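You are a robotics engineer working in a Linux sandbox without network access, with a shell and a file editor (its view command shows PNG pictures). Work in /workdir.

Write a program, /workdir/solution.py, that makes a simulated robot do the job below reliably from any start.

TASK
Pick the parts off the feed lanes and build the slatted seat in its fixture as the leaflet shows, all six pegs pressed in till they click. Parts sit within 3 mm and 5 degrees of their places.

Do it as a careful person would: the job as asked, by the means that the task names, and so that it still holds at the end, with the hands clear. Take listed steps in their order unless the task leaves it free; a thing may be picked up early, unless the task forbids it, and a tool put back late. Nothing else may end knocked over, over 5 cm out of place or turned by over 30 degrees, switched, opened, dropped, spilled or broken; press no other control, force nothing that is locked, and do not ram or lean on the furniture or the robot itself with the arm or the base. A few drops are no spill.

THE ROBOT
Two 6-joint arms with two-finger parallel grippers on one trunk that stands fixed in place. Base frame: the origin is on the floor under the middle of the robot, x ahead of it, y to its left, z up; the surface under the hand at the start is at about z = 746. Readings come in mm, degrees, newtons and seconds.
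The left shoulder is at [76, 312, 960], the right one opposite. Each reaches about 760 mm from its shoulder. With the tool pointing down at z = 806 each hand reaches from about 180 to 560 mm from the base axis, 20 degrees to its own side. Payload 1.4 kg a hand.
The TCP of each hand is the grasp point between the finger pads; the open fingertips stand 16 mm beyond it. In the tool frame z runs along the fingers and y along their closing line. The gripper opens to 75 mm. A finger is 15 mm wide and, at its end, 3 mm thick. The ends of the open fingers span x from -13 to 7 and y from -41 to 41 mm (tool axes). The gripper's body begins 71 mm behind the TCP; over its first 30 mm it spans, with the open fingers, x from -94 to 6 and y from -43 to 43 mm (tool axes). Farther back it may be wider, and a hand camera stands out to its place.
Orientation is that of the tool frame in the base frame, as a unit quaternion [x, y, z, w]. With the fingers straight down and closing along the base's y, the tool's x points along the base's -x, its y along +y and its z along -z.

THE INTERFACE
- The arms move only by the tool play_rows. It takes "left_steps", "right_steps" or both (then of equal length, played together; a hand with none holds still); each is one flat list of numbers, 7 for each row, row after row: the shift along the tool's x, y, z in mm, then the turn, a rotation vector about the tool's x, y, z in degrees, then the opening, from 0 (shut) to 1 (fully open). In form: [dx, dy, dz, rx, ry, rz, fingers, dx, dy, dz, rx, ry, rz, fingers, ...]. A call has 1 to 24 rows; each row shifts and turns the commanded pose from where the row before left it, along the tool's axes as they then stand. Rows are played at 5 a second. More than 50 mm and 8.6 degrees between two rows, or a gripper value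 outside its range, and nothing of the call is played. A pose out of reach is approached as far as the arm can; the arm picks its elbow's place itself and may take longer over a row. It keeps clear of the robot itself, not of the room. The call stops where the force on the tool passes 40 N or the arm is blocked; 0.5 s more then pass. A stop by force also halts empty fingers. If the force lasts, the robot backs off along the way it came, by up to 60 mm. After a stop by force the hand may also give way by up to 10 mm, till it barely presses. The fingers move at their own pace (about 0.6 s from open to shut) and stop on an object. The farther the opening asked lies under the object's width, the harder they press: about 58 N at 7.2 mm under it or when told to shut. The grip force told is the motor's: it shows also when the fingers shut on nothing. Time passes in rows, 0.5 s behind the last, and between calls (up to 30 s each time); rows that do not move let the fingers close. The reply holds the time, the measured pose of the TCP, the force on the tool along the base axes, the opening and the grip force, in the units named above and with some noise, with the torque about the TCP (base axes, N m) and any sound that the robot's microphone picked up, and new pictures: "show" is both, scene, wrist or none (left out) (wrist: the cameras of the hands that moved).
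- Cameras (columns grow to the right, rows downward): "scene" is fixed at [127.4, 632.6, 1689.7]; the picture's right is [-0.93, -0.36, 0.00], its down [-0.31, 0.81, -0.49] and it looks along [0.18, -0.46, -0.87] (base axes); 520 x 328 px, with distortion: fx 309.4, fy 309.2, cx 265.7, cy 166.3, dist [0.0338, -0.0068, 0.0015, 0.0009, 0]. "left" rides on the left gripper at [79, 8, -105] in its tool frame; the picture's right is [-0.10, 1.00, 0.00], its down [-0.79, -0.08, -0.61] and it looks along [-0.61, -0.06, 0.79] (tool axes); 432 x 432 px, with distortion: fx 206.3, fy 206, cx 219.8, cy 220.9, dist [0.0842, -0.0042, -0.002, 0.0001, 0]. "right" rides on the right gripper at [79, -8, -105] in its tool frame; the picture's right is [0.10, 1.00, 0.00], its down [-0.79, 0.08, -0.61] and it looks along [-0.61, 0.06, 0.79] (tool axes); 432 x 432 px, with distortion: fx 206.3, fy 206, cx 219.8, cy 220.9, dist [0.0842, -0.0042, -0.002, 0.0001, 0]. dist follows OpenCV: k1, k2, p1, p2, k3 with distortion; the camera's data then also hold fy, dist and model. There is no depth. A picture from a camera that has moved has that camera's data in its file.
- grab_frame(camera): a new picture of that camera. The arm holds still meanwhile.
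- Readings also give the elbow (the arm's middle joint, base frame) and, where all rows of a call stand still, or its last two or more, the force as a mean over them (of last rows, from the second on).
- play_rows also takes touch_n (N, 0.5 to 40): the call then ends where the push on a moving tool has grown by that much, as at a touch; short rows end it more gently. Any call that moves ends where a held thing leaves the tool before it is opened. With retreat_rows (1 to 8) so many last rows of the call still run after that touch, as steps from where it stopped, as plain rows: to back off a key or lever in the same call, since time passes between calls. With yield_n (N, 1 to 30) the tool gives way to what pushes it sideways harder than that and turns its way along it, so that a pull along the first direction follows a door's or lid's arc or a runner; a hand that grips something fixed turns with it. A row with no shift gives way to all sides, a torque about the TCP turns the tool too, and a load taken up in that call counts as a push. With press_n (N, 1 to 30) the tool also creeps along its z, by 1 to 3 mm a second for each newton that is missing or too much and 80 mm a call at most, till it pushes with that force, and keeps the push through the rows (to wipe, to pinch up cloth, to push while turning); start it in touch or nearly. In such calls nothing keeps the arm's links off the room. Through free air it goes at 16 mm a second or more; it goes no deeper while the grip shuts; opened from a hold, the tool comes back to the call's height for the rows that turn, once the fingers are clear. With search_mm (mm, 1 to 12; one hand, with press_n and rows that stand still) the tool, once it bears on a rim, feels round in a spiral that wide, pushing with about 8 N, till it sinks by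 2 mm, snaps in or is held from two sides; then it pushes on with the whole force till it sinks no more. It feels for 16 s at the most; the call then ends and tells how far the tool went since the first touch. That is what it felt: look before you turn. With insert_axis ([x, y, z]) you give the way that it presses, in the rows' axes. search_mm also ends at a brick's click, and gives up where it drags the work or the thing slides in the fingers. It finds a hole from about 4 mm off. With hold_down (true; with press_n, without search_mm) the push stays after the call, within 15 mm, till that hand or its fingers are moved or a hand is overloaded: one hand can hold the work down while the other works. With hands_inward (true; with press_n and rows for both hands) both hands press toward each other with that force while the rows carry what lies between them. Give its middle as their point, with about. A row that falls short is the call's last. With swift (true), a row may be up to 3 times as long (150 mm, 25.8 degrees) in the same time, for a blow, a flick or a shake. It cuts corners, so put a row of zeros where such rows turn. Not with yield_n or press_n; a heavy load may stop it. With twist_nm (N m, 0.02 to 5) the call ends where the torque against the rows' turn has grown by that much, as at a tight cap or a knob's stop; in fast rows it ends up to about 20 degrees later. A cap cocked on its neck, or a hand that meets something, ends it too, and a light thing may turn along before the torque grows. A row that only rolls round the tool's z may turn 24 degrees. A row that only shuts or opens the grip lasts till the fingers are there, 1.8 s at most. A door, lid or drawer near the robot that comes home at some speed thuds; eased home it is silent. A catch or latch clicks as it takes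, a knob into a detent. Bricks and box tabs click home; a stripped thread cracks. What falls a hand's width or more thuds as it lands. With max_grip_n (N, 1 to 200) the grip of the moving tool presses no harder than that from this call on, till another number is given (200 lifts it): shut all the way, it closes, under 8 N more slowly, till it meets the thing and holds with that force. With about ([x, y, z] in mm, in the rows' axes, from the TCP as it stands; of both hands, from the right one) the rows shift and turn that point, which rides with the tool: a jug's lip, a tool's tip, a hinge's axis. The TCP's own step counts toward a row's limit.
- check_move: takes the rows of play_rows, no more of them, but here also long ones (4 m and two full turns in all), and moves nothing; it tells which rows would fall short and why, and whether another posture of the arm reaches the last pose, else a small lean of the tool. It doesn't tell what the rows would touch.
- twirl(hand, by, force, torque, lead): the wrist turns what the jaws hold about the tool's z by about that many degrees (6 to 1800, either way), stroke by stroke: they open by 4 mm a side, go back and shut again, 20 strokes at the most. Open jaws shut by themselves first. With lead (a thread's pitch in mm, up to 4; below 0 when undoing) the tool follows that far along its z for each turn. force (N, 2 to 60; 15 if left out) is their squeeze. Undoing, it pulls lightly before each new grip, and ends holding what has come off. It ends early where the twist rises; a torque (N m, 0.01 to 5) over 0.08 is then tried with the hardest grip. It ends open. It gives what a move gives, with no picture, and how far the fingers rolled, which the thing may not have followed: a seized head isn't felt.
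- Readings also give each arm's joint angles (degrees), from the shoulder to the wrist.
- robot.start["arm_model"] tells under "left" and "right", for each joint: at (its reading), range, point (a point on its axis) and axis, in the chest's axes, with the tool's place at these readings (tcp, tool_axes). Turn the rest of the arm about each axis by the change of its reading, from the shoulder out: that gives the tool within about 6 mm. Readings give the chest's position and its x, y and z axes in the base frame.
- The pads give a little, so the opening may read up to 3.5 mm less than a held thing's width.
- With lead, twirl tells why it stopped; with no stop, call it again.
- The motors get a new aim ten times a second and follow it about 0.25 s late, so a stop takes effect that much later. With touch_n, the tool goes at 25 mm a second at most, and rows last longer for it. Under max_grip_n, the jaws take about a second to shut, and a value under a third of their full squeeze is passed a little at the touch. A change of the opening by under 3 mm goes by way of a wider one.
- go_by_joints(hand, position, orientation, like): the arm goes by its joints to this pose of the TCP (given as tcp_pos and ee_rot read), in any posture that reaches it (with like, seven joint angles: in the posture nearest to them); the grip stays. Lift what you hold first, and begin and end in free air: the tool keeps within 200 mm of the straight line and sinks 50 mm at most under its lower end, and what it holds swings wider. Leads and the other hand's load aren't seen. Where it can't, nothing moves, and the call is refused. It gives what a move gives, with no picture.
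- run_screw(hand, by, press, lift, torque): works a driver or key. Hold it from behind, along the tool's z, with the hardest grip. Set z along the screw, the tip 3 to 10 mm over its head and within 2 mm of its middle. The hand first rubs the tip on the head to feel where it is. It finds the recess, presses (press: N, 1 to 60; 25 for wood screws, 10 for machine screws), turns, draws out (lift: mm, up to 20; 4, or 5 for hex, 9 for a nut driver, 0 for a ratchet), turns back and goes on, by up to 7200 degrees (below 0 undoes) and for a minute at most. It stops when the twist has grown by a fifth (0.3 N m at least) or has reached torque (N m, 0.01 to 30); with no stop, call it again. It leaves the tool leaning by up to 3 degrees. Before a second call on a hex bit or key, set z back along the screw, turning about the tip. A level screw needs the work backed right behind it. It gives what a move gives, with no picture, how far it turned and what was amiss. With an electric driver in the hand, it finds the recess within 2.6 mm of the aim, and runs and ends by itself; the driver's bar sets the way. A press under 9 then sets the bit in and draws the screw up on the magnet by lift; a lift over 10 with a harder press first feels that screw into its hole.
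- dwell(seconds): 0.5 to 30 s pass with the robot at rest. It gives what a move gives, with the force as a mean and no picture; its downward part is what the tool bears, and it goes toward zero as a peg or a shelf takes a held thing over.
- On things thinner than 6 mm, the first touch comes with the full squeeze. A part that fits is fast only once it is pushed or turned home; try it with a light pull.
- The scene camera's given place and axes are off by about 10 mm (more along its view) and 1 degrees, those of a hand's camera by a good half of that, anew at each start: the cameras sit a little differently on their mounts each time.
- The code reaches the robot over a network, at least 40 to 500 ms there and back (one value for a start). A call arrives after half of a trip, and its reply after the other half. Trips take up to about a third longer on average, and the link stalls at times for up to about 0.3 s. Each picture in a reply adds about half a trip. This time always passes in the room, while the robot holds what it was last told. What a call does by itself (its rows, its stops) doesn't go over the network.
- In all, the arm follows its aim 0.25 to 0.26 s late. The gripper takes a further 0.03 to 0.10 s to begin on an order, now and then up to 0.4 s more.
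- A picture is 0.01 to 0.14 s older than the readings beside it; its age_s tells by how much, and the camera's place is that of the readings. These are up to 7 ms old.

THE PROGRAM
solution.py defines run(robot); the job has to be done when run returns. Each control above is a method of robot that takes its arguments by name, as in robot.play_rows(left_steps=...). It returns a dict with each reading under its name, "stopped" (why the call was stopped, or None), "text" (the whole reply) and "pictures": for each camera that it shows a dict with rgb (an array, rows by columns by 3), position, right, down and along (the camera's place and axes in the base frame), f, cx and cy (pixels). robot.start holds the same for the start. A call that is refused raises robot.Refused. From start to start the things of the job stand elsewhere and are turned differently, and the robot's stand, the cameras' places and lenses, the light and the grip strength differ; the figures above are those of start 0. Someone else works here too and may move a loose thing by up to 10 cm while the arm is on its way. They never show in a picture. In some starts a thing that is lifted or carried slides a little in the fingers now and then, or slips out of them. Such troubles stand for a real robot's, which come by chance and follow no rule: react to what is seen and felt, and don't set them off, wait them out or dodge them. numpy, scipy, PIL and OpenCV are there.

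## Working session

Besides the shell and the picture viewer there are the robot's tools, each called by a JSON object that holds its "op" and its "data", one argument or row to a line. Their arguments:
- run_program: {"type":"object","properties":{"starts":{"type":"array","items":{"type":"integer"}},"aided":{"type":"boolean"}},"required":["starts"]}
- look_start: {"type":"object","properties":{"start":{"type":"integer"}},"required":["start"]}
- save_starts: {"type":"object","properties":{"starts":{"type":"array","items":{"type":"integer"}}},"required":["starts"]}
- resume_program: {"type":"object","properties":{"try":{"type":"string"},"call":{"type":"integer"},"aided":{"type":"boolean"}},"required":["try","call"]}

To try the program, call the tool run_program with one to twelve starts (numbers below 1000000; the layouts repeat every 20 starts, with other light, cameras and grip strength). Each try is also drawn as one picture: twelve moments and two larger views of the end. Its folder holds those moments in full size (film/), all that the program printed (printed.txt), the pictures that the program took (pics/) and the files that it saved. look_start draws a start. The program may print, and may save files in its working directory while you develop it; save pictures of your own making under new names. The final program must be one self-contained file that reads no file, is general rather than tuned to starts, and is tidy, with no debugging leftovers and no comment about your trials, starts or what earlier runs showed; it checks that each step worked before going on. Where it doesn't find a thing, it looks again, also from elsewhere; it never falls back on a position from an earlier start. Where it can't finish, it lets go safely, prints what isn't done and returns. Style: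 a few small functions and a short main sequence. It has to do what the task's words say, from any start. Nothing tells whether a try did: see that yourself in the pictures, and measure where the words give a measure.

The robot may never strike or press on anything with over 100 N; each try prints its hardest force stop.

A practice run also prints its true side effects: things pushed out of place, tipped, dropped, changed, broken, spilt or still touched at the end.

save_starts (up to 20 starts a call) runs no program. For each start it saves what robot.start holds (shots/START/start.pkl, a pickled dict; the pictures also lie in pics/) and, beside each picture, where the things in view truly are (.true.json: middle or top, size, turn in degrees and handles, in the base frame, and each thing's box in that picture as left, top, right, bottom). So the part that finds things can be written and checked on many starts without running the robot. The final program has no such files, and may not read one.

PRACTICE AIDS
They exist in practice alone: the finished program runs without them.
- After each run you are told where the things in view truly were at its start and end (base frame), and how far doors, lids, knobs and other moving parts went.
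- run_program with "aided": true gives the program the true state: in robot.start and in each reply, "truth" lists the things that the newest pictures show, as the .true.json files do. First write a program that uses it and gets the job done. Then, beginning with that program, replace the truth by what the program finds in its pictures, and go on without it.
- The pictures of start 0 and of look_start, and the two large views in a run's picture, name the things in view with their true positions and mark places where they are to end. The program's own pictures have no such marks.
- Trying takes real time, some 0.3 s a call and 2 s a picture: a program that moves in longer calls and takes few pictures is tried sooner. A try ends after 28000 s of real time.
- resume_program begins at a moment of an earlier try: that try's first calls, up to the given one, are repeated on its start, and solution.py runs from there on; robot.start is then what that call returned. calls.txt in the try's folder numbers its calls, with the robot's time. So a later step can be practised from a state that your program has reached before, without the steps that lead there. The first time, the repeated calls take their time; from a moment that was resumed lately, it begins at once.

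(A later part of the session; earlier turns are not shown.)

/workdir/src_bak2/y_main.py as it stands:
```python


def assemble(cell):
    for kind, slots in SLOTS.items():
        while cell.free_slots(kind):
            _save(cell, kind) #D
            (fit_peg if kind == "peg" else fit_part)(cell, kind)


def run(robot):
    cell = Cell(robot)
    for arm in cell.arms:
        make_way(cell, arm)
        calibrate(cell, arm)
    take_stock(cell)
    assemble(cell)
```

```bash
cd /workdir && cat src/c_arm.py src/d_survey.py
```

```text
# ---------------------------------------------------------------- the arms

JOINT_RANGE = np.array([[-148, 173], [-88, 118], [22, 175], [-88, 88], [2, 178], [-118, 118]], float)
LINK_MASSES = ((1, (0, 0, 130), 1.3), (2, (-50, 0, 120), 0.9), (3, (0, 0, 40), 0.4), (4, (0, 0, 20), 0.35),
               (5, (8, 0, 70), 0.7))


def joint_axes(side):
    return np.array([(0, 0, -side), (0, 1, 0), (0, 1, 0), (0, 1, 0), (-side, 0, 0), (0, 0, -side)], float)


def link_frames(side, joints):
    """The frame behind each joint and last that of the tool, in the robot's base frame."""
    links = ((60, 300 * side, 960), (20, 0, 0), (0, 0, 264), (-60, 0, 245), (0, 0, 73.7), (0, 0, 0))
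    frames = [np.eye(4)]
    for link, axis, angle in zip(links, joint_axes(side), joints - [0, 0, 0, 0, 90, 0]):
        frames.append(frames[-1] @ pose(*link, *axis * angle))
    return frames[1:] + [frames[-1] @ pose(44, 0, 166.5)]


def solve_joints(side, tools):
    """The joint angles for tool poses in the base frame; beyond reach, the elbow's leaves its range."""
    x, z = tools[..., :3, 0], tools[..., :3, 2]
    wrist = tools[..., :3, 3] - 166.5 * z - 44 * x - [60, 300 * side, 960]
    yaw, out = np.arctan2(wrist[..., 1], wrist[..., 0]), unit(wrist * [1, 1, 0])
    across = np.cross([0, 0, 1], out)
    pitch = np.arctan2(dot(z, out), z[..., 2]) % (2 * np.pi)
    r, h = dot(wrist, out) - 20 - 73.7 * np.sin(pitch), wrist[..., 2] - 73.7 * np.cos(pitch)
    bend = np.arccos(np.clip((r * r + h * h - 264 ** 2 - 252.2 ** 2) / (2 * 264 * 252.2), -1, 1))
    shoulder = np.arctan2(r, h) - np.arctan2(252.2 * np.sin(bend), 264 + 252.2 * np.cos(bend))
    elbow, unrolled = bend + np.arctan2(60, 245), unit(np.cross(across, z))
    roll = np.arctan2(dot(x, np.cross(z, unrolled)), dot(x, unrolled))
    lean = np.pi / 2 + side * np.arcsin(np.clip(dot(z, across), -1, 1))
    return np.degrees(np.stack([-side * yaw, shoulder, elbow, pitch - shoulder - elbow, lean, -side * roll], -1))


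def gravity_torques(side, joints):
    frames = np.array(link_frames(side, joints)[:6])
    axes, moments = np.einsum("jab,jb->ja", frames[:, :3, :3], joint_axes(side)), np.zeros((6, 3))
    for link, centre, mass in LINK_MASSES:
        moments[:link + 1] += (apply(frames[link], centre) - frames[:link + 1, :3, 3]) * mass * 9.81e-3
    return moments[:, 0] * axes[:, 1] - moments[:, 1] * axes[:, 0]


class Calibration:
    """A Kalman filter for where an arm's camera truly is at given joint readings.

    Its state: the base's shift and turn, the joints' offsets, their flex under the arm's weight, the
    camera's shift on its mount, and a rest that only holds near the last posture.
    """
    REST = np.array([1.0, 1.0, 1.0, 0.25, 0.25, 0.25])

    def __init__(self, side, mount):
        self.side, self.mount, self.base, self.joints = side, mount, np.eye(4), np.zeros(6)
        self.state = np.r_[np.zeros(10), 0, 0.03, 0, 0.85, 1.8, 0, np.zeros(12)]
        self.cov = spread(15, 15, 4, 3, 1, 1, 2, 2, 2, 4, 0.01, 0.12, 0.2, 0.4, 0.6, 0.01,
                          1.5, 1.5, 1.5, 0.5, 0.5, 0.5, *self.REST)

    def camera(self, joints, state=None, torques=None):
        s = self.state if state is None else state
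        torques = gravity_torques(self.side, joints) if torques is None else torques
        tool = link_frames(self.side, joints + s[4:10] + s[10:16] * torques)[-1]
        return pose(*s[:3], rz=s[3]) @ self.base @ tool @ self.mount @ pose(*s[16:22] + s[22:])

    def joints_for(self, tools):
        """Roughly the joint readings at which the tool truly has these poses."""
        s = self.state
        tools = inv(pose(*s[:3], rz=s[3]) @ self.base) @ tools @ self.mount @ inv(self.mount @ pose(*s[16:22]))
        return solve_joints(self.side, tools) - s[4:10] - s[10:16] * [0, 11, 5, 0, 0, 0]

    def predict(self, joints):
        """The camera's pose and covariance."""
        keep = 0.9 * np.exp(-norm(joints - self.joints) / 30)
        fade = np.r_[np.ones(22), [keep] * 6]
        self.state, self.joints = self.state * fade, joints
        self.cov = self.cov * np.outer(fade, fade) + spread(*np.zeros(22), *self.REST) * (1 - keep ** 2)
        torques = gravity_torques(self.side, joints)
        self.guess = self.camera(joints, None, torques)
        self.slope = np.array([twist(inv(self.guess) @ self.camera(joints, self.state + 0.01 * axis, torques))
                               for axis in np.eye(28)]).T / 0.01
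        return self.guess, self.slope @ self.cov @ self.slope.T

    def update(self, view):
        before = self.slope @ self.cov @ self.slope.T
        gain = self.cov @ self.slope.T @ inv(before)
        self.state = self.state + gain @ twist(inv(self.guess) @ view.pose)
        self.cov = self.cov - gain @ (before - view.cov) @ gain.T


def told_camera(picture):
    axes = np.array([picture["right"], picture["down"], picture["along"]]).T
    return pose(*picture["position"], *Rotation.from_matrix(axes).as_rotvec(degrees=True))


class Arm:
    """One arm. Its moves take true tool poses in the world frame."""

    def __init__(self, robot, name):
        self.robot, self.name, self.side = robot, name, 1 if name == "left" else -1
        self.load, self.source, self.fingers, self.heard = None, None, 1.0, ""
        self.read(robot.start)
        self.aim, self.lag = self.reading, np.eye(4)
        self.told_mount = inv(self.reading) @ told_camera(robot.start["pictures"][name])
        self.calibration = Calibration(self.side, self.told_mount)

    def read(self, reply):
        turn = Rotation.from_quat(reply[self.name + "_ee_rot"]).as_rotvec(degrees=True)
        self.reading = pose(*reply[self.name + "_tcp_pos"], *turn)
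        self.opening, self.reply = reply[self.name + "_grip_width"], reply
        self.force = np.array(reply[self.name + "_ft_force"])

    @property
    def joints(self):
        return solve_joints(self.side, self.reading)

    @property
    def mount(self):
        return self.calibration.mount

    def tool(self, joints=None):
        return self.calibration.camera(self.joints if joints is None else joints) @ inv(self.mount)

    def reading_for(self, goal):
        """The pose that the arm reads when its tool truly is at the goal."""
        reading = inv(self.calibration.base) @ goal
        for _ in range(3):
            joints = solve_joints(self.side, reading)
            reading = link_frames(self.side, joints)[-1] @ inv(self.tool(joints)) @ goal
        return reading

    def slack(self, goals):
        """How many degrees are left to the nearest end of a joint's range at each of these goals."""
        joints = self.calibration.joints_for(goals)
        return np.minimum(joints - JOINT_RANGE[:, 0], JOINT_RANGE[:, 1] - joints).min(-1)

    def within_reach(self, goal):
        """The goal, with the tool leaning outward as far as the arm needs it to."""
        out = goal[:3, 3] - apply(self.calibration.base, [60, 300 * self.side, 0])
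        axis, leans = np.cross(out, [0, 0, 1]) / norm(out[:2]), []
        for angle in range(0, 46, 3):
            leans.append(pose(*goal[:3, 3], *axis * angle) @ pose(*-goal[:3, 3]) @ goal)
            if self.slack(leans[-1]) > 4:
                break
        return max(leans, key=self.slack)

    def play(self, path, wait=0, free=True, **options):
        """Play a path of readings. In free air the arm's present lag behind its aim is made up for."""
        if free:
            self.lag = inv(self.reading) @ self.aim
        rows = []
        for point in path:
            point = point @ self.lag
            step = twist(inv(self.aim) @ point)
            count = int(max(norm(step[:3]) / 45, norm(step[3:]) / 8)) + 1
            points = [between(self.aim, point, k / count) for k in range(count + 1)]
            rows += [[*twist(inv(a) @ b), self.fingers] for a, b in zip(points, points[1:])]
            self.aim = point
        rows += [[0, 0, 0, 0, 0, 0, self.fingers]] * wait
        for k in range(0, len(rows), 24):
            steps = {self.name + "_steps": [float(v) for row in rows[k:k + 24] for v in row]}
            self.read(self.robot.play_rows(**steps, **options))
            self.heard += self.reply["text"]
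            stopped = self.reply["stopped"] or "out of reach" in self.reply["text"]
            if stopped:
                self.aim, self.lag = self.reading, np.eye(4)
            if self.load and self.opening < 4:
                raise Failed(f"the {self.load.kind} slipped out of the fingers")
            if stopped:
                return False
        return True

    def move(self, *goals, speed=30, **options):
        """Go through the goals in straight lines, at that many mm a row."""
        path, last = [], self.reading
        for goal in map(self.reading_for, goals):
            count = int(norm(goal[:3, 3] - last[:3, 3]) / speed) + 1
            path += [between(last, goal, (k + 1) / count) for k in range(count)]
            last = goal
        return self.play(path, **options)

    def press(self, *goals, speed=3, **options):
        """Aim through goals that lie beyond what the tool touches: the soft joints turn that into a push."""
        path, last = [], self.aim @ inv(self.lag)
        for goal in map(self.reading_for, goals):
            step = twist(inv(last) @ goal)
            count = int(max(norm(step[:3]), 1.5 * norm(step[3:])) / speed) + 1
            path += [between(last, goal, (k + 1) / count) for k in range(count)]
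            last = goal
        return self.play(path, free=False, **options)

    def relax(self):
        self.press(self.tool(), speed=6)

    def swing(self, goal):
        """Go to the goal by the joints, starting and stopping softly."""
        change = solve_joints(self.side, self.reading_for(goal)) - self.joints
        count = int(max(abs(change[:3]).max() / 4, abs(change).max() / 6)) + 2
        shares = (1 - np.cos(np.linspace(0, np.pi, count + 1)[1:])) / 2
        return self.play([link_frames(self.side, self.joints + change * share)[-1] for share in shares])

    def settle(self, goal, within):
        """Move to the goal, and on in small steps against the joints' friction until the readings agree."""
        for k, share in enumerate((1, 0.7, *[0.45] * 8)):
            miss = twist(inv(self.tool()) @ goal)
            if norm(miss * [1, 1, 1, 1.5, 1.5, 1.5]) < within + 0.25 * k or not self.move(between(self.tool(), goal, share)):
                break
        print("    settled", k, twist(inv(self.tool()) @ goal)) #D
        if norm((goal - self.tool())[:3, 3]) > 15:
            raise Failed(f"the {self.name} hand did not get to its place")

    def grip(self, opening, **options):
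        wait = 2 + int(abs(opening / 75 - self.fingers) * 4)
        self.fingers = min(opening / 75, 1.0)
        self.play([], wait=wait, free=False, **options)

    def picture(self):
        """A picture taken once the arm is at rest."""
        for _ in range(4):
            picture, before = self.robot.grab_frame(camera=self.name)["pictures"][self.name], self.reading
            self.reading = told_camera(picture) @ inv(self.told_mount)
            if norm((self.reading - before)[:3, 3]) < 2:
                break
            print("  moved", twist(inv(before) @ self.reading)) #D
        return picture

    def view(self, picture=None, joints=None):
        view = View(picture or self.picture(), *self.calibration.predict(self.joints if joints is None else joints))
        view.mask_hand(self.mount, self.opening)
        return view


# ---------------------------------------------------------------- the cell

SLOTS = {"pale slat": [pose(x, 0, 9, rz=90) for x in (-116, 0, 116)],
         "brown slat": [pose(x, 0, 9, rz=90) for x in (-58, 58)],
         "side rail": [pose(0, y, 27) for y in (-90, 90)],
         "cross rail": [pose(x, 0, 31.5, rz=90) for x in (-116, 116)],
         "peg": [pose(x, y, 46) for x in (116, 0, -116) for y in (-90, 90)]}
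GROUND = np.array([box(-900, 900, -900, 900, -99, TABLE), box(-151, 151, -160, 160, -99, 0),
                   box(-171, -146, -440, -168, -99, 70), box(-171, -146, 168, 530, -99, 70)])
RIGID = spread(*[1e-3] * 6)
CARRY = 140
PEG_RED = 0.085


class Cell:
    """The arms and all that is known to lie on the table."""

    def __init__(self, robot):
        self.robot, self.arms = robot, [Arm(robot, "right"), Arm(robot, "left")]
        self.fixed = [Thing("fixture", FIXTURE, np.eye(4), RIGID), Thing("stand", STAND, np.eye(4), RIGID)]
        self.loose, self.placed, self.setbacks = [], [], 0

    def things(self, but=None):
        return [thing for thing in self.fixed + self.placed + self.loose if thing is not but]

    def all(self, kind):
        return [thing for thing in self.loose if thing.kind == kind]

    def free_slots(self, kind):
        return [slot for slot in SLOTS[kind] if apart(slot, [thing for thing in self.placed if thing.kind == kind])]

    def unclicked(self):
        return [thing for thing in self.placed if thing.kind == "peg" and not thing.clicked]

    def doubt(self, *shape):
        """Random costs that grow with each setback, so that a plan that failed is not simply made again."""
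        return np.random.default_rng(self.setbacks).random(shape) * min(self.setbacks, 4)

    def look(self, arm, reaches=(3, 2, 1.5, 1, 1), view=None):
        """Take a picture, and correct the arm's calibration and the things' poses by it."""
        view = view or arm.view()
        things = self.things() + [arm.load] * bool(arm.load)
        fit(view, [thing for thing in things if thing.kind != "leaflet"], reaches)
        arm.calibration.update(view)
        return view


def apart(at, things, gap=40):
    return all(norm((at - thing.pose)[:3, 3]) > gap for thing in things)


def gaps(boxes, points):
    """The distance from each point to the nearest box, negative inside."""
    beyond = np.maximum(boxes[:, 0] - points[:, None], points[:, None] - boxes[:, 1])
    return (norm(np.maximum(beyond, 0), axis=2) + np.minimum(beyond.max(2), 0)).min(1)


def room(points, things, enough=12):
    """The free space round each point, counted up to what is enough."""
    flat = points.reshape(-1, 3)
    free = np.full(len(flat), float(enough))
    for boxes, at in [*((part[None], np.eye(4)) for part in GROUND), *((t.shape.boxes, t.pose) for t in things)]:
        local = apply(inv(at), flat)
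        near = ((local > boxes.min((0, 1)) - enough) & (local < boxes.max((0, 1)) + enough)).all(1)
        free[near] = np.minimum(free[near], gaps(boxes, local[near]))
    return free.reshape(points.shape[:-1])


def hand_points(arm, opening):
    """Points on the outside of the fingers, the gripper's body and its camera, in the tool frame."""
    points = []
    for z in (16, 12, 7, 1, -6, -14, -23, -32, -38, -44, -54):
        thick = np.interp(-z, (-16, -13, -5, 11, 29, 45, 62), (2.5, 3, 4.3, 7.1, 14.7, 21.3, 23))
        back = np.interp(-z, (-16, -2.5, 10, 26, 38, 44), (-6, -17, -25, -36, -62, -94))
        for x, y in ((7, 0), (7, thick), (back / 2, 0), (back / 2, 0.8 * thick), (back, 0), (back, 0.5 * thick)):
            points += [(x, side * (opening / 2 + y), z) for side in (-1, 1)]
    return np.vstack([points, grid((-94, -60, -27, 6), (-44, -22, 0, 22, 44), (-62, -95, -130)),
                      grid((61, 77, 94), 8 * arm.side + np.array([-15, 0, 15]), (-106, -123, -140))])


def travel(arm, goal):
    """Go up to the carrying height, over, and stop above the goal."""
    here = arm.tool()
    if here[2, 3] < CARRY - 15:
        arm.move(arm.within_reach(raised(here, CARRY - here[2, 3])))
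    arm.swing(arm.within_reach(raised(goal, max(CARRY - goal[2, 3], 0))))


def park(arm):
    goal = arm.calibration.base @ pose(270, 400 * arm.side, 970) @ DOWN
    if norm((goal - arm.tool())[:3, 3]) > 40:
        travel(arm, goal)


def make_way(cell, arm):
    for other in cell.arms:
        if other is not arm:
            park(other)


# ---------------------------------------------------------------- finding the work

def calibrate_mount(arm, pictures):
    """Find the camera's place on the hand from the fingers' outline, which is the same in all pictures."""
    view = View({**pictures[0], "rgb": np.mean([p["rgb"] for p in pictures], axis=0)}, np.eye(4), RIGID)
    shape, steps = finger_shape(arm.opening), np.arange(-12, 12.1, 1.5)
    places = poses(grid(steps, steps, 2 * steps, [0], [0], [0])) @ inv(arm.mount)
    fingers = Thing("fingers", shape, places[rate(view, shape, places, 1.5).argmax()], spread(4, 4, 4, 0.5, 0.5, 0.5), True)
    fit(view, [fingers], (3, 2, 2, 1.5, 1, 1, 1))
    print("mount", twist(inv(fingers.pose)), fingers.support) #D
    arm.calibration.mount = inv(fingers.pose)


def merit(thing):
    return thing.support * thing.samples / (thing.samples + 20)


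def best_fit(view, kind, shape, places, cov, blur=1.2, reaches=(3, 2, 1.5, 1, 1), tries=3, scenery=()):
    """Fit a thing from the best rated of these places in the world, and return the best fit."""
    places, results = inv(view.pose) @ places, []
    for index in np.argsort(-rate(view, shape, places, blur))[:tries]:
        results.append(Thing(kind, shape, places[index], cov, True))
        fit(view, results[-1:], reaches, scenery)
    best = max(results, key=merit)
    return Thing(kind, shape, view.pose @ best.pose, cov, False, best.support, best.samples)


def refind(view, thing, changes, cov, scenery=()):
    """Search round the thing's last pose, and move it there if it fits the view clearly better elsewhere."""
    here = view.pose @ view.seen_from(thing)
    stays, moved = (best_fit(view, thing.kind, thing.shape, places, cov, scenery=scenery)
                    for places in (here[None], changes @ here))
    if merit(moved) > merit(stays) + 0.04:
        print("! refound", thing.kind, twist(inv(here) @ moved.pose), merit(stays), merit(moved)) #D
        thing.pose, thing.cov = inv(view.pose) @ moved.pose if thing.held else moved.pose, cov


def plate_contrast(view, places):
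    """How much brighter the fixture's blocks are than its plate, if it lay at each of these places."""
    grey = view.smooth.min(2)
    at = lambda points: view.project(apply(inv(view.pose) @ places, points))
    blocks = np.vstack([FIXTURE.boxes.mean(1), grid((-100, -50, 50, 100), (-146, 146), [8])])
    white = sample(cv2.blur(cv2.dilate(grey, np.ones((5, 5))), (5, 5)), at(blocks))
    dark = sample(grey * view.clear, at(grid(range(-120, 121, 40), range(-90, 91, 45), [0])))
    return white.mean(1) - np.where(dark > 0, dark, 130).mean(1)


def spot_fixture(view):
    places = poses(grid(range(250, 560, 10), range(-120, 220, 10), (730, 750, 770), [0], [0], range(-16, 17, 4)))
    score, steps = plate_contrast(view, places), np.arange(-8, 9, 4)
    for _ in range(4):
        best = places[score.argmax()]
        score[norm((places - best)[:, :2, 3], axis=1) < 21] = -np.inf
        near = best @ poses(grid(steps, steps, 2 * steps, steps / 2, steps / 2, steps / 2))
        near = near[np.argsort(-plate_contrast(view, near))[:3000]]
        found = best_fit(view, "fixture", FIXTURE, near, spread(20, 20, 20, 4, 4, 4), 2, (5, 4, 3, 2, 1.5, 1, 1), 4)
        if found.support > 0.66 and found.samples > 150:
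            return found.pose
    return None


def find_fixture(arm):
    """Look over the table for the fixture, and put the world frame on it. Returns the view, placed in that frame."""
    for x, y, z in ((290, 70, 990), (370, 70, 970), (220, 0, 990), (290, 220, 990)):
        arm.swing(pose(x, y * arm.side, z) @ DOWN)
        view = arm.view()
        seen = spot_fixture(view)
        if seen is not None:
            arm.calibration.base = inv(pose(*seen[:2, 3], 750))
            view.pose, view.cov = inv(seen) @ view.pose, spread(1, 1, 1, 0.2, 0.2, 0.2)
            return view
    raise Failed("the fixture was not found")


def calibrate(cell, arm):
    """Find the fixture, and calibrate the arm and its camera on views of it."""
    first, joints, shots = find_fixture(arm), arm.joints, []
    for goal in (pose(-30, 60 * arm.side, 170), pose(-10, 20 * arm.side, 140, rz=-75 * arm.side),
                 pose(-45, 200 * arm.side, 190, rx=15), pose(-45, 120 * arm.side, 150, rx=-15)):
        arm.swing(arm.within_reach(goal @ DOWN))
        shots.append((arm.picture(), arm.joints))
    calibrate_mount(arm, [picture for picture, _ in shots])
    arm.calibration.predict(joints)
    arm.calibration.update(first)
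    for shot in shots:
        cell.look(arm, (4, 3, 2, 1.5, 1, 1), arm.view(*shot))


def lane_pose(kind, x, y):
    """Where a part lies in the V-shaped rests of a lane."""
    return pose(x, y, 20 + SHAPES[kind].size[1:].sum() / 8 ** 0.5, rx=45)


def redness_of(view, part):
    pixels = view.pixels(apply(part.pose, [[x, 0, part.shape.size[2] / 2] for x in range(-70, 71, 10)]))[None]
    return np.median(np.append(sample(view.redness, pixels)[sample(view.clear, pixels) > 0], 0))


def spot_parts(view, side):
    """Fits of all kinds of parts to what this view shows of the lane at that side, each with its score."""
    places, found = grid(range(-12, 13, 6), side * np.arange(170, 540, 2.0)), []
    for kind in ("pale slat", "side rail", "cross rail"):
        trials = np.array([lane_pose(kind, *place) for place in places])
        score = rate(view, SHAPES[kind], inv(view.pose) @ trials, 1.2)
        for _ in range(7):
            best = score.argmax()
            score[abs(places[:, 1] - places[best, 1]) < 20] = -np.inf
            part = best_fit(view, kind, SHAPES[kind], trials[[best]], spread(4, 3, 3, 1.5, 0.7, 0.7))
            red, (aside, _, depth) = redness_of(view, part), view.seen_from(part)[:3, 3]
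            if red > 0.11 and kind == "pale slat":
                part.kind, part.shape = "brown slat", SHAPES["brown slat"]
            if merit(part) > 0.55 and red > 0.01 and (red > 0.11) == (part.kind == "brown slat"):
                found.append((merit(part) - 0.3 * abs(aside) / depth, part))
    return found


def spot_leaflet(view):
    places = poses(grid(range(240, 420, 8), range(-200, 200, 12), [TABLE], [0], [0], range(-18, 19, 6))) @ pose(ry=-63)
    return best_fit(view, "leaflet", LEAFLET, places, spread(2, 10, 10, 4, 1, 2), 3, (6, 4, 3, 2, 1.5, 1))


def covered(view, point, things):
    return any(hidden(thing.shape.boxes, *np.split(apply(inv(thing.pose), [view.pose[:3, 3], point]), 2))[0]
               for thing in things)


def head_missing(view, peg, things):
    """Whether the view shows that there is no peg's head where this one's should be."""
    head = peg.pose[:3, 3]
    pixel = view.pixels([[head]])
    return sample(view.clear, pixel) > 0.9 and sample(view.redness, pixel) < 0.04 and not covered(view, head, things)


def spot_pegs(view, things):
    """Fits of a standing or lying peg to each dark red patch of the view that the things do not account for."""
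    red, pegs = view.redness * view.clear * (view.smooth[..., 1] < 140), []
    for pixel in np.argwhere((red > PEG_RED) & (red == cv2.dilate(red, np.ones((9, 9)))))[:, ::-1]:
        ray = view.pose[:3, 3] + unit(view.rays([pixel])) * np.arange(60, 600, 2)[:, None]
        free, standing, fits = room(ray, things), view.on_level([pixel], TABLE + 40)[0], []
        lying, hit = ray[np.argmax(free < 9)], ray[None, np.argmax(free < 0)]
        if not covered(view, standing, things) and room(standing - [0, 0, 30], things) > 2:
            places = poses(grid(*[range(-4, 5, 2)] * 2, *[[0]] * 4)) @ pose(*standing)
            fits.append(best_fit(view, "peg", PEG, places, spread(3, 3, 1.5, 2.5, 2.5, 0.01), scenery=things))
        behind = [thing for thing in things if thing.kind in ("brown slat", "leaflet", "peg")]
        if not any(gaps(thing.shape.boxes, apply(inv(thing.pose), hit)) < 4 for thing in behind):
            places = np.array([pose(*lying, rz=turn) @ pose(ry=tilt) for turn in range(0, 360, 12) for tilt in (62, 73, 84)])
            fits.append(best_fit(view, "peg", PEG, places, spread(3, 3, 3, 5, 5, 0.01), scenery=things))
        pegs += sorted(((merit(peg) * (0.85 + 0.15 * peg.pose[2, 2]), peg) for peg in fits), key=lambda fit: fit[0])[-1:]
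    return pegs


def add_pegs(cell, views):
    """Add the pegs that these views show and agree on."""
    things = cell.things()
    for score, peg in sorted((fit for view in views for fit in spot_pegs(view, things)), key=lambda fit: -fit[0]):
        new = apart(peg.pose, [other for other in cell.things() if other.kind == "peg"], 14)
        if score > 0.45 and new and not any(head_missing(view, peg, cell.things()) for view in views):
            cell.loose.append(peg)
            print("peg", round(score, 2), twist(peg.pose)) #D


def survey(cell, arm, shift):
    """Look over the arm's feed lane and its half of the table behind the fixture. Returns the views of the latter."""
    make_way(cell, arm)
    views, found = [], []
    for y in (215, 335) if arm.side > 0 else (-270, -370):
        travel(arm, pose(-45 + shift, y + shift, 190, rx=15) @ DOWN)
        views.append(cell.look(arm, (4, 3, 2, 1.5, 1, 1)))
        found += spot_parts(views[-1], arm.side)
    for score, part in sorted(found, key=lambda fit: -fit[0]):
        if apart(part.pose, cell.loose):
            cell.loose.append(part)
            print("part", part.kind, round(score, 2), twist(part.pose), round(redness_of(views[0], part), 2), round(redness_of(views[1], part), 2)) #D
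    views = []
    for y in (270, 90):
        travel(arm, pose(170 + shift, (y - 2 * shift) * arm.side, 150) @ DOWN @ pose(ry=-20))
        views.append(cell.look(arm, (5, 4, 3, 2, 1.5, 1, 1)))
    return views


def take_stock(cell):
    """Find all that is still to be built in, looking again from elsewhere while something is missing."""
    for shift in (0, 25, -25):
        cell.loose = []
        views = [view for arm in cell.arms for view in survey(cell, arm, shift)]
        leaflet = max(map(spot_leaflet, views[1::2]), key=merit)
        if merit(leaflet) > 0.5:
            cell.loose.append(leaflet)
        print("leaflet", twist(leaflet.pose @ pose(ry=63)), merit(leaflet)) #D
        add_pegs(cell, views)
        if all(len(cell.all(kind)) == len(cell.free_slots(kind)) for kind in SLOTS):
            return
        print("! stock", [thing.kind for thing in cell.loose]) #D
```

```bash
cd /workdir && cat src/e_parts.py src/f_pegs.py src/y_main.py
```

```text
# ---------------------------------------------------------------- slats and rails

def holding(arm, at):
    """The tool pose that puts the held thing at this pose."""
    return at @ inv(arm.mount @ arm.load.pose)


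SLIDES = poses(grid(range(-12, 13, 3), [0], range(-9, 10, 3), [0], range(-15, 16, 3), [0]))


def check_load(cell, arm):
    """Look, and return where the held thing is. It may have slid in the fingers."""
    view, load = arm.view(), arm.load
    load.cov = load.cov + spread(0.7, 0.3, 0.7, 1, 1, 0.3)
    tool = view.pose @ inv(arm.mount)
    refind(view, load, tool @ SLIDES @ inv(tool), spread(2, 1, 2, 3, 2, 1), cell.things())
    return cell.look(arm, view=view).pose @ load.pose


def release(cell, arm, opening, things):
    """Open the fingers, add what they held to these things, and lift the hand off it."""
    load, arm.load = arm.load, None
    thing = Thing(load.kind, load.shape, arm.tool() @ arm.mount @ load.pose, spread(1, 1, 2, 2, 1.5, 0.5))
    things.append(thing)
    arm.grip(opening)
    arm.move(raised(arm.tool(), 20), speed=7)
    arm.move(arm.within_reach(raised(arm.tool(), 70 if load.kind != "peg" else 25)))
    return thing


def lift(cell, arm, thing, held, cov):
    """Lift the thing that the fingers have shut on, and see how it lies in them."""
    cell.loose.remove(thing)
    arm.load, arm.source = Thing(thing.kind, thing.shape, inv(arm.mount) @ held, cov, True), thing.pose
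    arm.move(raised(arm.tool(), 15), speed=6)
    arm.move(arm.within_reach(raised(arm.tool(), 70)))
    check_load(cell, arm)


def way_in(kind, slot, flip=1):
    """How a part gets into its slot: two stages, each a pose to set it down at and the axis to slide it along.

    A pose is a twist in the slot's frame. The part is tilted so that it cannot slide past its stop.
    """
    lead = [flip, flip, 0] if kind == "side rail" else [-1, flip, 0]
    if kind == "pale slat" and abs(slot[0, 3]) > 100:
        lead[0], stages = np.sign(slot[0, 3]), [((-3, -3.5, 0, 4, 0, 0), 1), ((-3, 5, 0, 2, 2, 0), 0)]
    elif kind == "cross rail":
        stages = [((-3, -3.5, 10, -7, 0, 0), 1), ((-3, 4, 2, 0, -2.5, 0), 0)]
    else:
        stages = [((-3, -3.5, 0, -7, 2, 0), 0), ((4, -3, -5, -7, 0, 0), 1)]
    along, across, _ = slot[:3, :3].T @ lead
    signs = np.array([along, across, 1, across, along, 1])
    return [(start * signs, np.eye(6)[axis] * signs) for start, axis in stages]


def place_slack(arm, kind, slot, grasp):
    return min(arm.slack(raised(at @ grasp, 25)) for at in (slot, slot @ pose(*way_in(kind, slot)[0][0])))


def plan_part(arm, part, slot):
    """The best grasp (in the part's frame) and the way round in the slot, with a score for ease of reach."""
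    plans = []
    for turn, offset, pitch in itertools.product((0, 180), (38, 0, -38), (0, 10, -10, 20, -20)):
        grasp = pose(rz=turn) @ pose(-offset, 0, part.shape.size[2] / 2 + 1.5) @ DOWN @ pose(ry=pitch)
        pick = min(arm.slack(part.pose @ grasp), arm.slack(raised(part.pose @ grasp, 40)), 18)
        for goal in (slot, slot @ pose(rz=180)) if pick > 0 else ():
            slack = min(pick, place_slack(arm, part.kind, goal, grasp))
            plans.append((slack - 0.05 * (38 - offset) - 0.2 * abs(pitch), grasp, goal))
    return max(plans, key=lambda plan: plan[0], default=(-99, None, None))


def next_part(cell, kind):
    """Share out the loose parts of this kind to the free slots, and return the job that is to be done first."""
    parts, slots = cell.all(kind), cell.free_slots(kind)
    jobs = [[max(((*plan_part(arm, part, slot), arm, part) for arm in cell.arms), key=lambda job: job[0])
             for slot in slots] for part in parts]
    shares = ([row[k] for row, k in zip(jobs, order)] for order in itertools.permutations(range(len(slots))))
    share = max(shares, key=lambda share: sum(min(job[0], 0) * 10 + job[0] for job in share))
    print('plan', *[f'{j[0]:.1f} {j[3].name} {twist(j[2]).round()[[0,1,5]]} {twist(j[1]).round()};' for j in share]) #D
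    return min(share, key=lambda job: job[4].pose[1, 3])[1:]


def ease_in(cell, arm, part, grasp, opening):
    """Roll and shift the grasp a little, so that the open fingers pass between the part and its neighbours."""
    changes = grid([0], range(-5, 6), [8], (-9, -6, -3, 0, 3, 6, 9), [0], [0])
    grasps = backed(grasp @ poses(changes), 8)
    free = room(apply(part.pose @ grasps, hand_points(arm, opening)), cell.things(), 5).min(1)
    best = np.argmax(free - abs(changes[:, 1]) / 10 - (changes[:, 3] / 7) ** 2)
    print("ease", changes[best], free[best]) #D
    return grasps[best]


def pick_part(cell, arm, part, grasp):
    opening = part.shape.size[1] + 14
    arm.fingers = opening / 75
    approach = ease_in(cell, arm, part, grasp, opening)
    travel(arm, backed(part.pose @ approach, 50))
    for gap in (60, 26):
        arm.settle(backed(part.pose @ approach, gap), 2.5)
        part.cov = part.cov + spread(1, 1, 1, 0.5, 0.2, 0.2)
        cell.look(arm)
        if merit(part) < 0.4:
            raise Failed(f"a {part.kind} is no longer where it was seen")
        approach = ease_in(cell, arm, part, grasp, opening)
    arm.settle(backed(part.pose @ approach, 20), 1)
    arm.settle(part.pose @ approach, 1.2)
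    print("at grasp", twist(inv(part.pose @ approach) @ arm.tool())) #D
    arm.grip(0)
    print("opening", arm.opening) #D
    if abs(arm.opening - part.shape.size[1]) > 5:
        raise Failed(f"the fingers missed the {part.kind}")
    held = twist(inv(arm.tool()) @ part.pose @ grasp) * [1, 0, 1, 0, 1, 0]
    lift(cell, arm, part, pose(*held) @ inv(grasp), spread(2, 1, 2, 3, 2, 1))
    print("in hand", twist(arm.mount @ arm.load.pose @ grasp)) #D


def work_in(cell, arm, slot, flip):
    """Set the held part down beside its place, slide it up against two stops in turn, and press it home."""
    stages, up = way_in(arm.load.kind, slot, flip), np.eye(6)[2]
    at = lambda place: holding(arm, slot @ pose(*place))
    believed = lambda: twist(inv(slot) @ arm.tool() @ arm.mount @ arm.load.pose)
    for height in (50, 28):
        arm.settle(arm.within_reach(at(stages[0][0] + height * up)), 2)
        check_load(cell, arm)
    arm.move(at(stages[0][0] + 22 * up))
    arm.settle(at(stages[0][0] + 17 * up), 1.2)
    print("hover", believed(), stages[0][0]) #D
    for start, way in stages:
        arm.press(at(start))
        here = believed()
        print("down", here, arm.force) #D
        arm.press(*(at(here + way * min(3 * k, 12) + up * (-7, -2)[k % 2]) for k in range(1, 8)))
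        print("slid", believed(), arm.force) #D
    arm.press(at(8 * way - 8 * up), at(-16 * up))
    arm.press(*(at(6 * way * side - 16 * up) for side in (1, -1, 1, -1, 0)), speed=6)
    print("wiggled", believed(), arm.force) #D
    arm.relax()
    miss = twist(inv(slot) @ check_load(cell, arm))
    print("relaxed", miss, arm.force) #D
    return miss[2] < 2.2


def seat_part(cell, arm, slot):
    for flip in (1, -1, 1, -1):
        if work_in(cell, arm, slot, flip):
            break
        print("! retry", arm.load.kind, twist(slot)[:2]) #D
        arm.move(raised(arm.tool(), 30), speed=6)
    part = release(cell, arm, arm.load.shape.size[1] + 9, cell.placed)
    cell.look(arm)
    print("placed", part.kind, twist(inv(slot) @ part.pose), part.support) #D
    if abs(twist(inv(slot) @ part.pose)[:3]).max() > 3.5:
        print("! not seated") #D
        cell.placed.remove(part)
        cell.loose.append(part)
        raise Failed(f"a {part.kind} does not lie in its place")


def fit_part(cell, kind):
    grasp, slot, arm, part = next_part(cell, kind)
    make_way(cell, arm)
    pick_part(cell, arm, part, grasp)
    travel(arm, holding(arm, slot))
    seat_part(cell, arm, slot)


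# ---------------------------------------------------------------- pegs

def tip_grip(lean):
    """A grip with the very fingertips, which then clear the rail when the peg is home."""
    tool = DOWN @ pose(ry=-lean)
    lowest = apply(tool, [FINGER_TIP[0], FINGER_BACK[0]])[:, 2].min()
    return pose(-apply(tool, [np.clip(lean / 6, -4, 4), 0, 16])[0], 0, -0.5 - lowest) @ tool


GRIPS = np.vstack([grid((-45, -35, -25, -10, 0, 10, 20, 30, 35, 40, 45, 50, 55), (0, -15, 15, -30, 30), (0, -3, 3), (9, 12)),
                   grid((-110, -90, -70, -55, 70, 90, 110), [0], [0], (9, 12))])
GRIP_POSES = np.array([DOWN @ pose(ry=-lean) @ pose(rx=roll) @ pose(-aside, 0, -depth) for lean, roll, aside, depth in GRIPS])
GRIP_COSTS = (GRIPS[:, 0] / 30) ** 2 + abs(GRIPS[:, 1:] - [0, 0, 9]) @ [1 / 6, 1 / 4, 1 / 3]
TIP_LEANS = np.arange(-20, 51, 5)
TIP_GRIPS = np.array([tip_grip(lean) for lean in TIP_LEANS])
TURNS = np.array([pose(rz=turn) for turn in range(0, 360, 10)])
PEG_OPENING = 34
PEG_POINTS = grid([0], [0], (-40, -30, -20, -10, 0))
TOO_AWKWARD = 40


def strain(arm, tools):
    """A cost that grows as these tool poses, or those a little above them, near the ends of the joints' ranges."""
    return 10 * np.exp(-np.maximum(np.minimum(arm.slack(tools), arm.slack(raised(tools, 35))), -9) / 3)


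def awkwardness(arm, tools, opening, things):
    """The strain at each of these tool poses, plus a cost that grows as the hand nears one of the things."""
    cost, hand = strain(arm, tools), hand_points(arm, opening)
    reached = cost < 12
    for chunk in np.array_split(np.argwhere(reached), 20):
        index = tuple(chunk.T)
        cost[index] += 10 * np.exp(-np.maximum(room(apply(tools[index], hand), things).min(1), -6) / 2.5)
    return np.where(reached, cost, 200)


def cheapest(costs):
    return np.unravel_index(costs.argmin(), costs.shape)


def pick_costs(cell, arm, peg):
    """What it costs to take the peg, for each turn about it and each grip."""
    tools = peg.pose @ TURNS[:, None] @ GRIP_POSES
    eyes = (raised(tools, 55) @ arm.mount)[..., :3, 3]
    unseen = hidden(STAND.boxes, peg.pose[:3, 3], eyes.reshape(-1, 3)).reshape(eyes.shape[:2])
    return awkwardness(arm, tools, PEG_OPENING, cell.things(peg)) + 2 * unseen + GRIP_COSTS + cell.doubt(len(TURNS), 1)


def next_peg(cell):
    """Share out the loose pegs to the free holes. Returns the easiest of those jobs: cost, arm, peg, tool pose, hole."""
    pegs, holes = cell.all("peg"), cell.free_slots("peg")
    seated = [hole @ TURNS[:, None] @ GRIP_POSES for hole in holes]
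    to_seat = [[(strain(arm, tools).min(0) + 100 * (abs(GRIPS[:, 0]) > 55)) for tools in seated] for arm in cell.arms]
    costs = np.array([[pick_costs(cell, arm, peg) + np.array(seat)[:, None] for arm, seat in zip(cell.arms, to_seat)]
                      for peg in pegs]).swapaxes(1, 2)
    least = costs.min((2, 3, 4))
    peg, hole = min(zip(*linear_sum_assignment(least)), key=lambda job: least[job])
    arm, turn, grip = cheapest(costs[peg, hole])
    print("plan", least[linear_sum_assignment(least)], cell.arms[arm].name, twist(pegs[peg].pose), holes[hole][:2, 3], turn * 10, GRIPS[grip]) #D
    return least[peg, hole], cell.arms[arm], pegs[peg], TURNS[turn] @ GRIP_POSES[grip], holes[hole]


def close_on_peg(cell, arm, peg, grip, cov):
    """Come down on the peg, looking twice on the way, and shut the fingers on its head."""
    make_way(cell, arm)
    arm.fingers = PEG_OPENING / 75
    if norm(twist(inv(arm.tool()) @ raised(peg.pose @ grip, 45))) > 30:
        travel(arm, peg.pose @ grip)
    for height in (55, 24):
        arm.settle(arm.within_reach(raised(peg.pose @ grip, height)), 2.5)
        peg.cov = cov if height > 50 else peg.cov + cov / 4
        view = cell.look(arm, (5, 4, 3, 2, 1.5, 1))
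        print("peg at", twist(peg.pose), merit(peg)) #D
        if peg in cell.loose and (peg.samples > 25 and peg.support < 0.4 or head_missing(view, peg, cell.things(peg))):
            raise Failed("a peg is no longer where it was seen")
    arm.settle(raised(peg.pose @ grip, 18), 1.5)
    arm.move(raised(peg.pose @ grip, 8), speed=5)
    arm.settle(peg.pose @ grip, 0.8)
    arm.grip(0)
    print("opening", arm.opening) #D
    if not 7 < arm.opening < 23:
        raise Failed("the fingers missed a peg")


def pick_peg(cell, arm, peg, grip):
    close_on_peg(cell, arm, peg, grip, spread(3, 3, 1.5, 2.5, 2.5, 0.01))
    held = inv(arm.tool()) @ peg.pose
    held[1, 3] = 0
    lift(cell, arm, peg, held, spread(1.5, 0.7, 1.5, 4, 4, 0.01))
    print("in hand", twist(arm.mount @ arm.load.pose @ grip), merit(arm.load)) #D


def true_hole(cell, slot):
    """The slot of a peg, moved to where the hole in the uppermost part is seen to be."""
    holes = [apply(part.pose, [x, 0, 0]) for part in cell.placed if part.kind != "peg" for x in part.shape.holes]
    top = max((hole for hole in holes if norm(hole[:2] - slot[:2, 3]) < 10), key=lambda hole: hole[2])
    return pose(*top[:2], slot[2, 3])


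def start_peg(cell, arm, slot):
    """Bring the held peg over its hole, feel it in as far as the fingers allow, and let go of it."""
    for attempt in range(3):
        costs = awkwardness(arm, holding(arm, raised(slot, 10) @ TURNS), 26, cell.things())
        turn = TURNS[(costs + attempt * cell.doubt(len(TURNS))).argmin()]
        at = lambda height: holding(arm, raised(true_hole(cell, slot), height) @ turn)
        believed = lambda: twist(inv(true_hole(cell, slot) @ turn) @ arm.tool() @ arm.mount @ arm.load.pose) #D
        travel(arm, at(70))
        for height in (70, 48):
            arm.settle(arm.within_reach(at(height)), 2)
            check_load(cell, arm)
        arm.settle(at(42), 0.7)
        print("hover", costs.min(), believed(), twist(arm.mount @ arm.load.pose)) #D
        _save(cell, "over hole") #D
        arm.heard = ""
        arm.play([], wait=2, free=False, press_n=15, search_mm=4, insert_axis=(-arm.tool()[2, :3]).tolist())
        clicked = "snap" in arm.heard
        height = (arm.tool() @ arm.mount @ arm.load.pose - slot)[2, 3]
        print("felt", believed(), arm.force, clicked) #D
        if clicked or (check_load(cell, arm) - slot)[2, 3] < 22 and height < 22:
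            release(cell, arm, 28, cell.placed).clicked = clicked
            return
        print("! peg not in", believed()) #D
        arm.move(raised(arm.tool(), 50 - height), speed=6)
    raise Failed("a peg does not go into its hole")


def press_peg(cell, peg):
    """Take the peg's head with the fingertips, and press till it clicks."""
    slot = true_hole(cell, min(SLOTS["peg"], key=lambda slot: norm(slot - peg.pose)))
    for newtons in (22, 30, 30):
        peg.pose = pose(*slot[:2, 3], peg.pose[2, 3])
        tools = peg.pose @ TURNS[:, None] @ TIP_GRIPS
        costs = [awkwardness(arm, tools, PEG_OPENING, cell.things(peg)) + (TIP_LEANS / 30) ** 2 + cell.doubt(len(TURNS), 1)
                 + norm((tools - arm.tool()) * [1, 1, 1, 0.01], axis=(2, 3)) for arm in cell.arms]
        arm, turn, lean = cheapest(np.array(costs))
        print("press", np.min(costs), arm, turn * 10, TIP_LEANS[lean]) #D
        arm = cell.arms[arm]
        close_on_peg(cell, arm, peg, TURNS[turn] @ TIP_GRIPS[lean], spread(0.3, 0.3, 2, 0.5, 0.5, 0.01))
        held, arm.heard = inv(arm.tool()) @ peg.pose, ""
        if arm.play([raised(arm.reading, -depth) for depth in range(5, 111, 5)], touch_n=newtons):
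            arm.relax()
        peg.pose, clicked = arm.tool() @ held, "snap" in arm.heard
        print("pressed", twist(inv(slot) @ peg.pose), arm.force, clicked) #D
        arm.grip(28)
        arm.move(raised(arm.tool(), 20), speed=7)
        arm.move(arm.within_reach(raised(arm.tool(), 25)))
        peg.pose, peg.cov = pose(*slot[:2, 3], max(peg.pose[2, 3], slot[2, 3])), spread(0.3, 0.3, 2, 0.5, 0.5, 0.01)
        cell.look(arm)
        print("peg seen", twist(inv(slot) @ peg.pose), merit(peg)) #D
        if clicked or newtons > 25 and (peg.pose - slot)[2, 3] < 0.7:
            peg.clicked = True
            return
        print("! no click") #D
    raise Failed("a peg does not click")


def put_down_peg(cell, arm):
    """Put the held peg on a free spot of the table: upright, or lying with its tip away from the robot."""
    spots = [pose(x, y, TABLE) @ rest for x, y in grid((178, 230, 260, 290), range(-300, 401, 35))
             for rest in (pose(z=40), pose(z=9, ry=-84))]
    spots = np.array([spot for spot in spots if room(apply(raised(spot, 30), PEG_POINTS), cell.things()).min() > 11
                      and room(apply(spot, PEG_POINTS), cell.things()).min() > -1 and apart(spot, cell.all("peg"), 60)])
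    goals = spots[:, None] @ TURNS
    costs = awkwardness(arm, holding(arm, goals), PEG_OPENING, cell.things())
    goal = goals[cheapest(costs + norm((goals - arm.tool())[..., :2, 3], axis=-1) / 200)]
    print("put down", costs.min(), twist(goal)) #D
    travel(arm, holding(arm, goal))
    arm.settle(arm.within_reach(holding(arm, raised(goal, 30))), 2)
    check_load(cell, arm)
    arm.settle(holding(arm, raised(goal, 8)), 1.5)
    arm.move(holding(arm, raised(goal, -2)), speed=2)
    release(cell, arm, PEG_OPENING, cell.loose)


def move_peg(cell, peg):
    """Take a peg that is in the way, or lies so that it cannot be brought into a hole, to a better place."""
    costs = np.array([pick_costs(cell, arm, peg) for arm in cell.arms])
    arm, turn, grip = cheapest(costs)
    print("move peg", costs.min(), arm, turn * 10, GRIPS[grip]) #D
    if costs.min() > TOO_AWKWARD:
        raise Failed("a peg lies where the hands cannot take it")
    pick_peg(cell, cell.arms[arm], peg, TURNS[turn] @ GRIP_POSES[grip])
    put_down_peg(cell, cell.arms[arm])


def fit_peg(cell):
    cost, arm, peg, grip, slot = next_peg(cell)
    if cost > TOO_AWKWARD:
        move_peg(cell, peg)
        raise Failed("a peg had to be turned")
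    pick_peg(cell, arm, peg, grip)
    start_peg(cell, arm, slot)


# ---------------------------------------------------------------- the job

def in_the_way(cell):
    """The loose pegs that lie where the seat is to be."""
    return [peg for peg in cell.all("peg") if (abs(apply(peg.pose, PEG_POINTS)[:, :2]) < 149).all(1).any()]


def next_step(cell):
    """Do the next thing that the leaflet asks for."""
    if cell.unclicked():
        return press_peg(cell, cell.unclicked()[0])
    kind = next(kind for kind in SLOTS if cell.free_slots(kind))
    _save(cell, kind) #D
    if not cell.all(kind):
        raise Failed(f"no {kind} was found")
    if kind == "peg":
        return fit_peg(cell)
    if in_the_way(cell):
        return move_peg(cell, in_the_way(cell)[0])
    return fit_part(cell, kind)


def let_go(cell, arm):
    """Put down what the arm holds, and take the open hand clear."""
    if arm.load and arm.opening < 4:
        cell.loose.append(Thing(arm.load.kind, arm.load.shape, arm.tool() @ arm.mount @ arm.load.pose, RIGID))
        arm.load = None
    elif arm.load and arm.load.kind == "peg":
        put_down_peg(cell, arm)
    elif arm.load:
        travel(arm, holding(arm, arm.source))
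        arm.settle(holding(arm, raised(arm.source, 25)), 2)
        arm.move(holding(arm, arm.source), speed=4)
        release(cell, arm, arm.opening + 9, cell.loose)
    elif not arm.fingers:
        arm.grip(max(arm.opening + 9, PEG_OPENING))
    park(arm)


def left_to_do(cell):
    return [f"place a {kind}" for kind in SLOTS for _ in cell.free_slots(kind)] + ["click a peg home"] * len(cell.unclicked())


def assemble(cell):
    """Build the seat step by step. After a setback, look over the table anew and go on from there."""
    take_stock(cell)
    while left_to_do(cell) and cell.setbacks < 8:
        try:
            next_step(cell)
        except Failed as failure:
            print(f"Setback: {failure}.")
            _save(cell, "setback") #D
            cell.setbacks += 1
            for arm in cell.arms:
                let_go(cell, arm)
            take_stock(cell)


def run(robot):
    cell = Cell(robot)
    try:
        for arm in cell.arms:
            make_way(cell, arm)
            calibrate(cell, arm)
        assemble(cell)
    except (Failed, robot.Refused) as failure:
        print(f"Stopped: {failure}.")
    for arm in cell.arms:
        let_go(cell, arm)
    print("Not done: " + ", ".join(left_to_do(cell)) + "." if left_to_do(cell) else "Done: the seat is built and all pegs are home.")
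```

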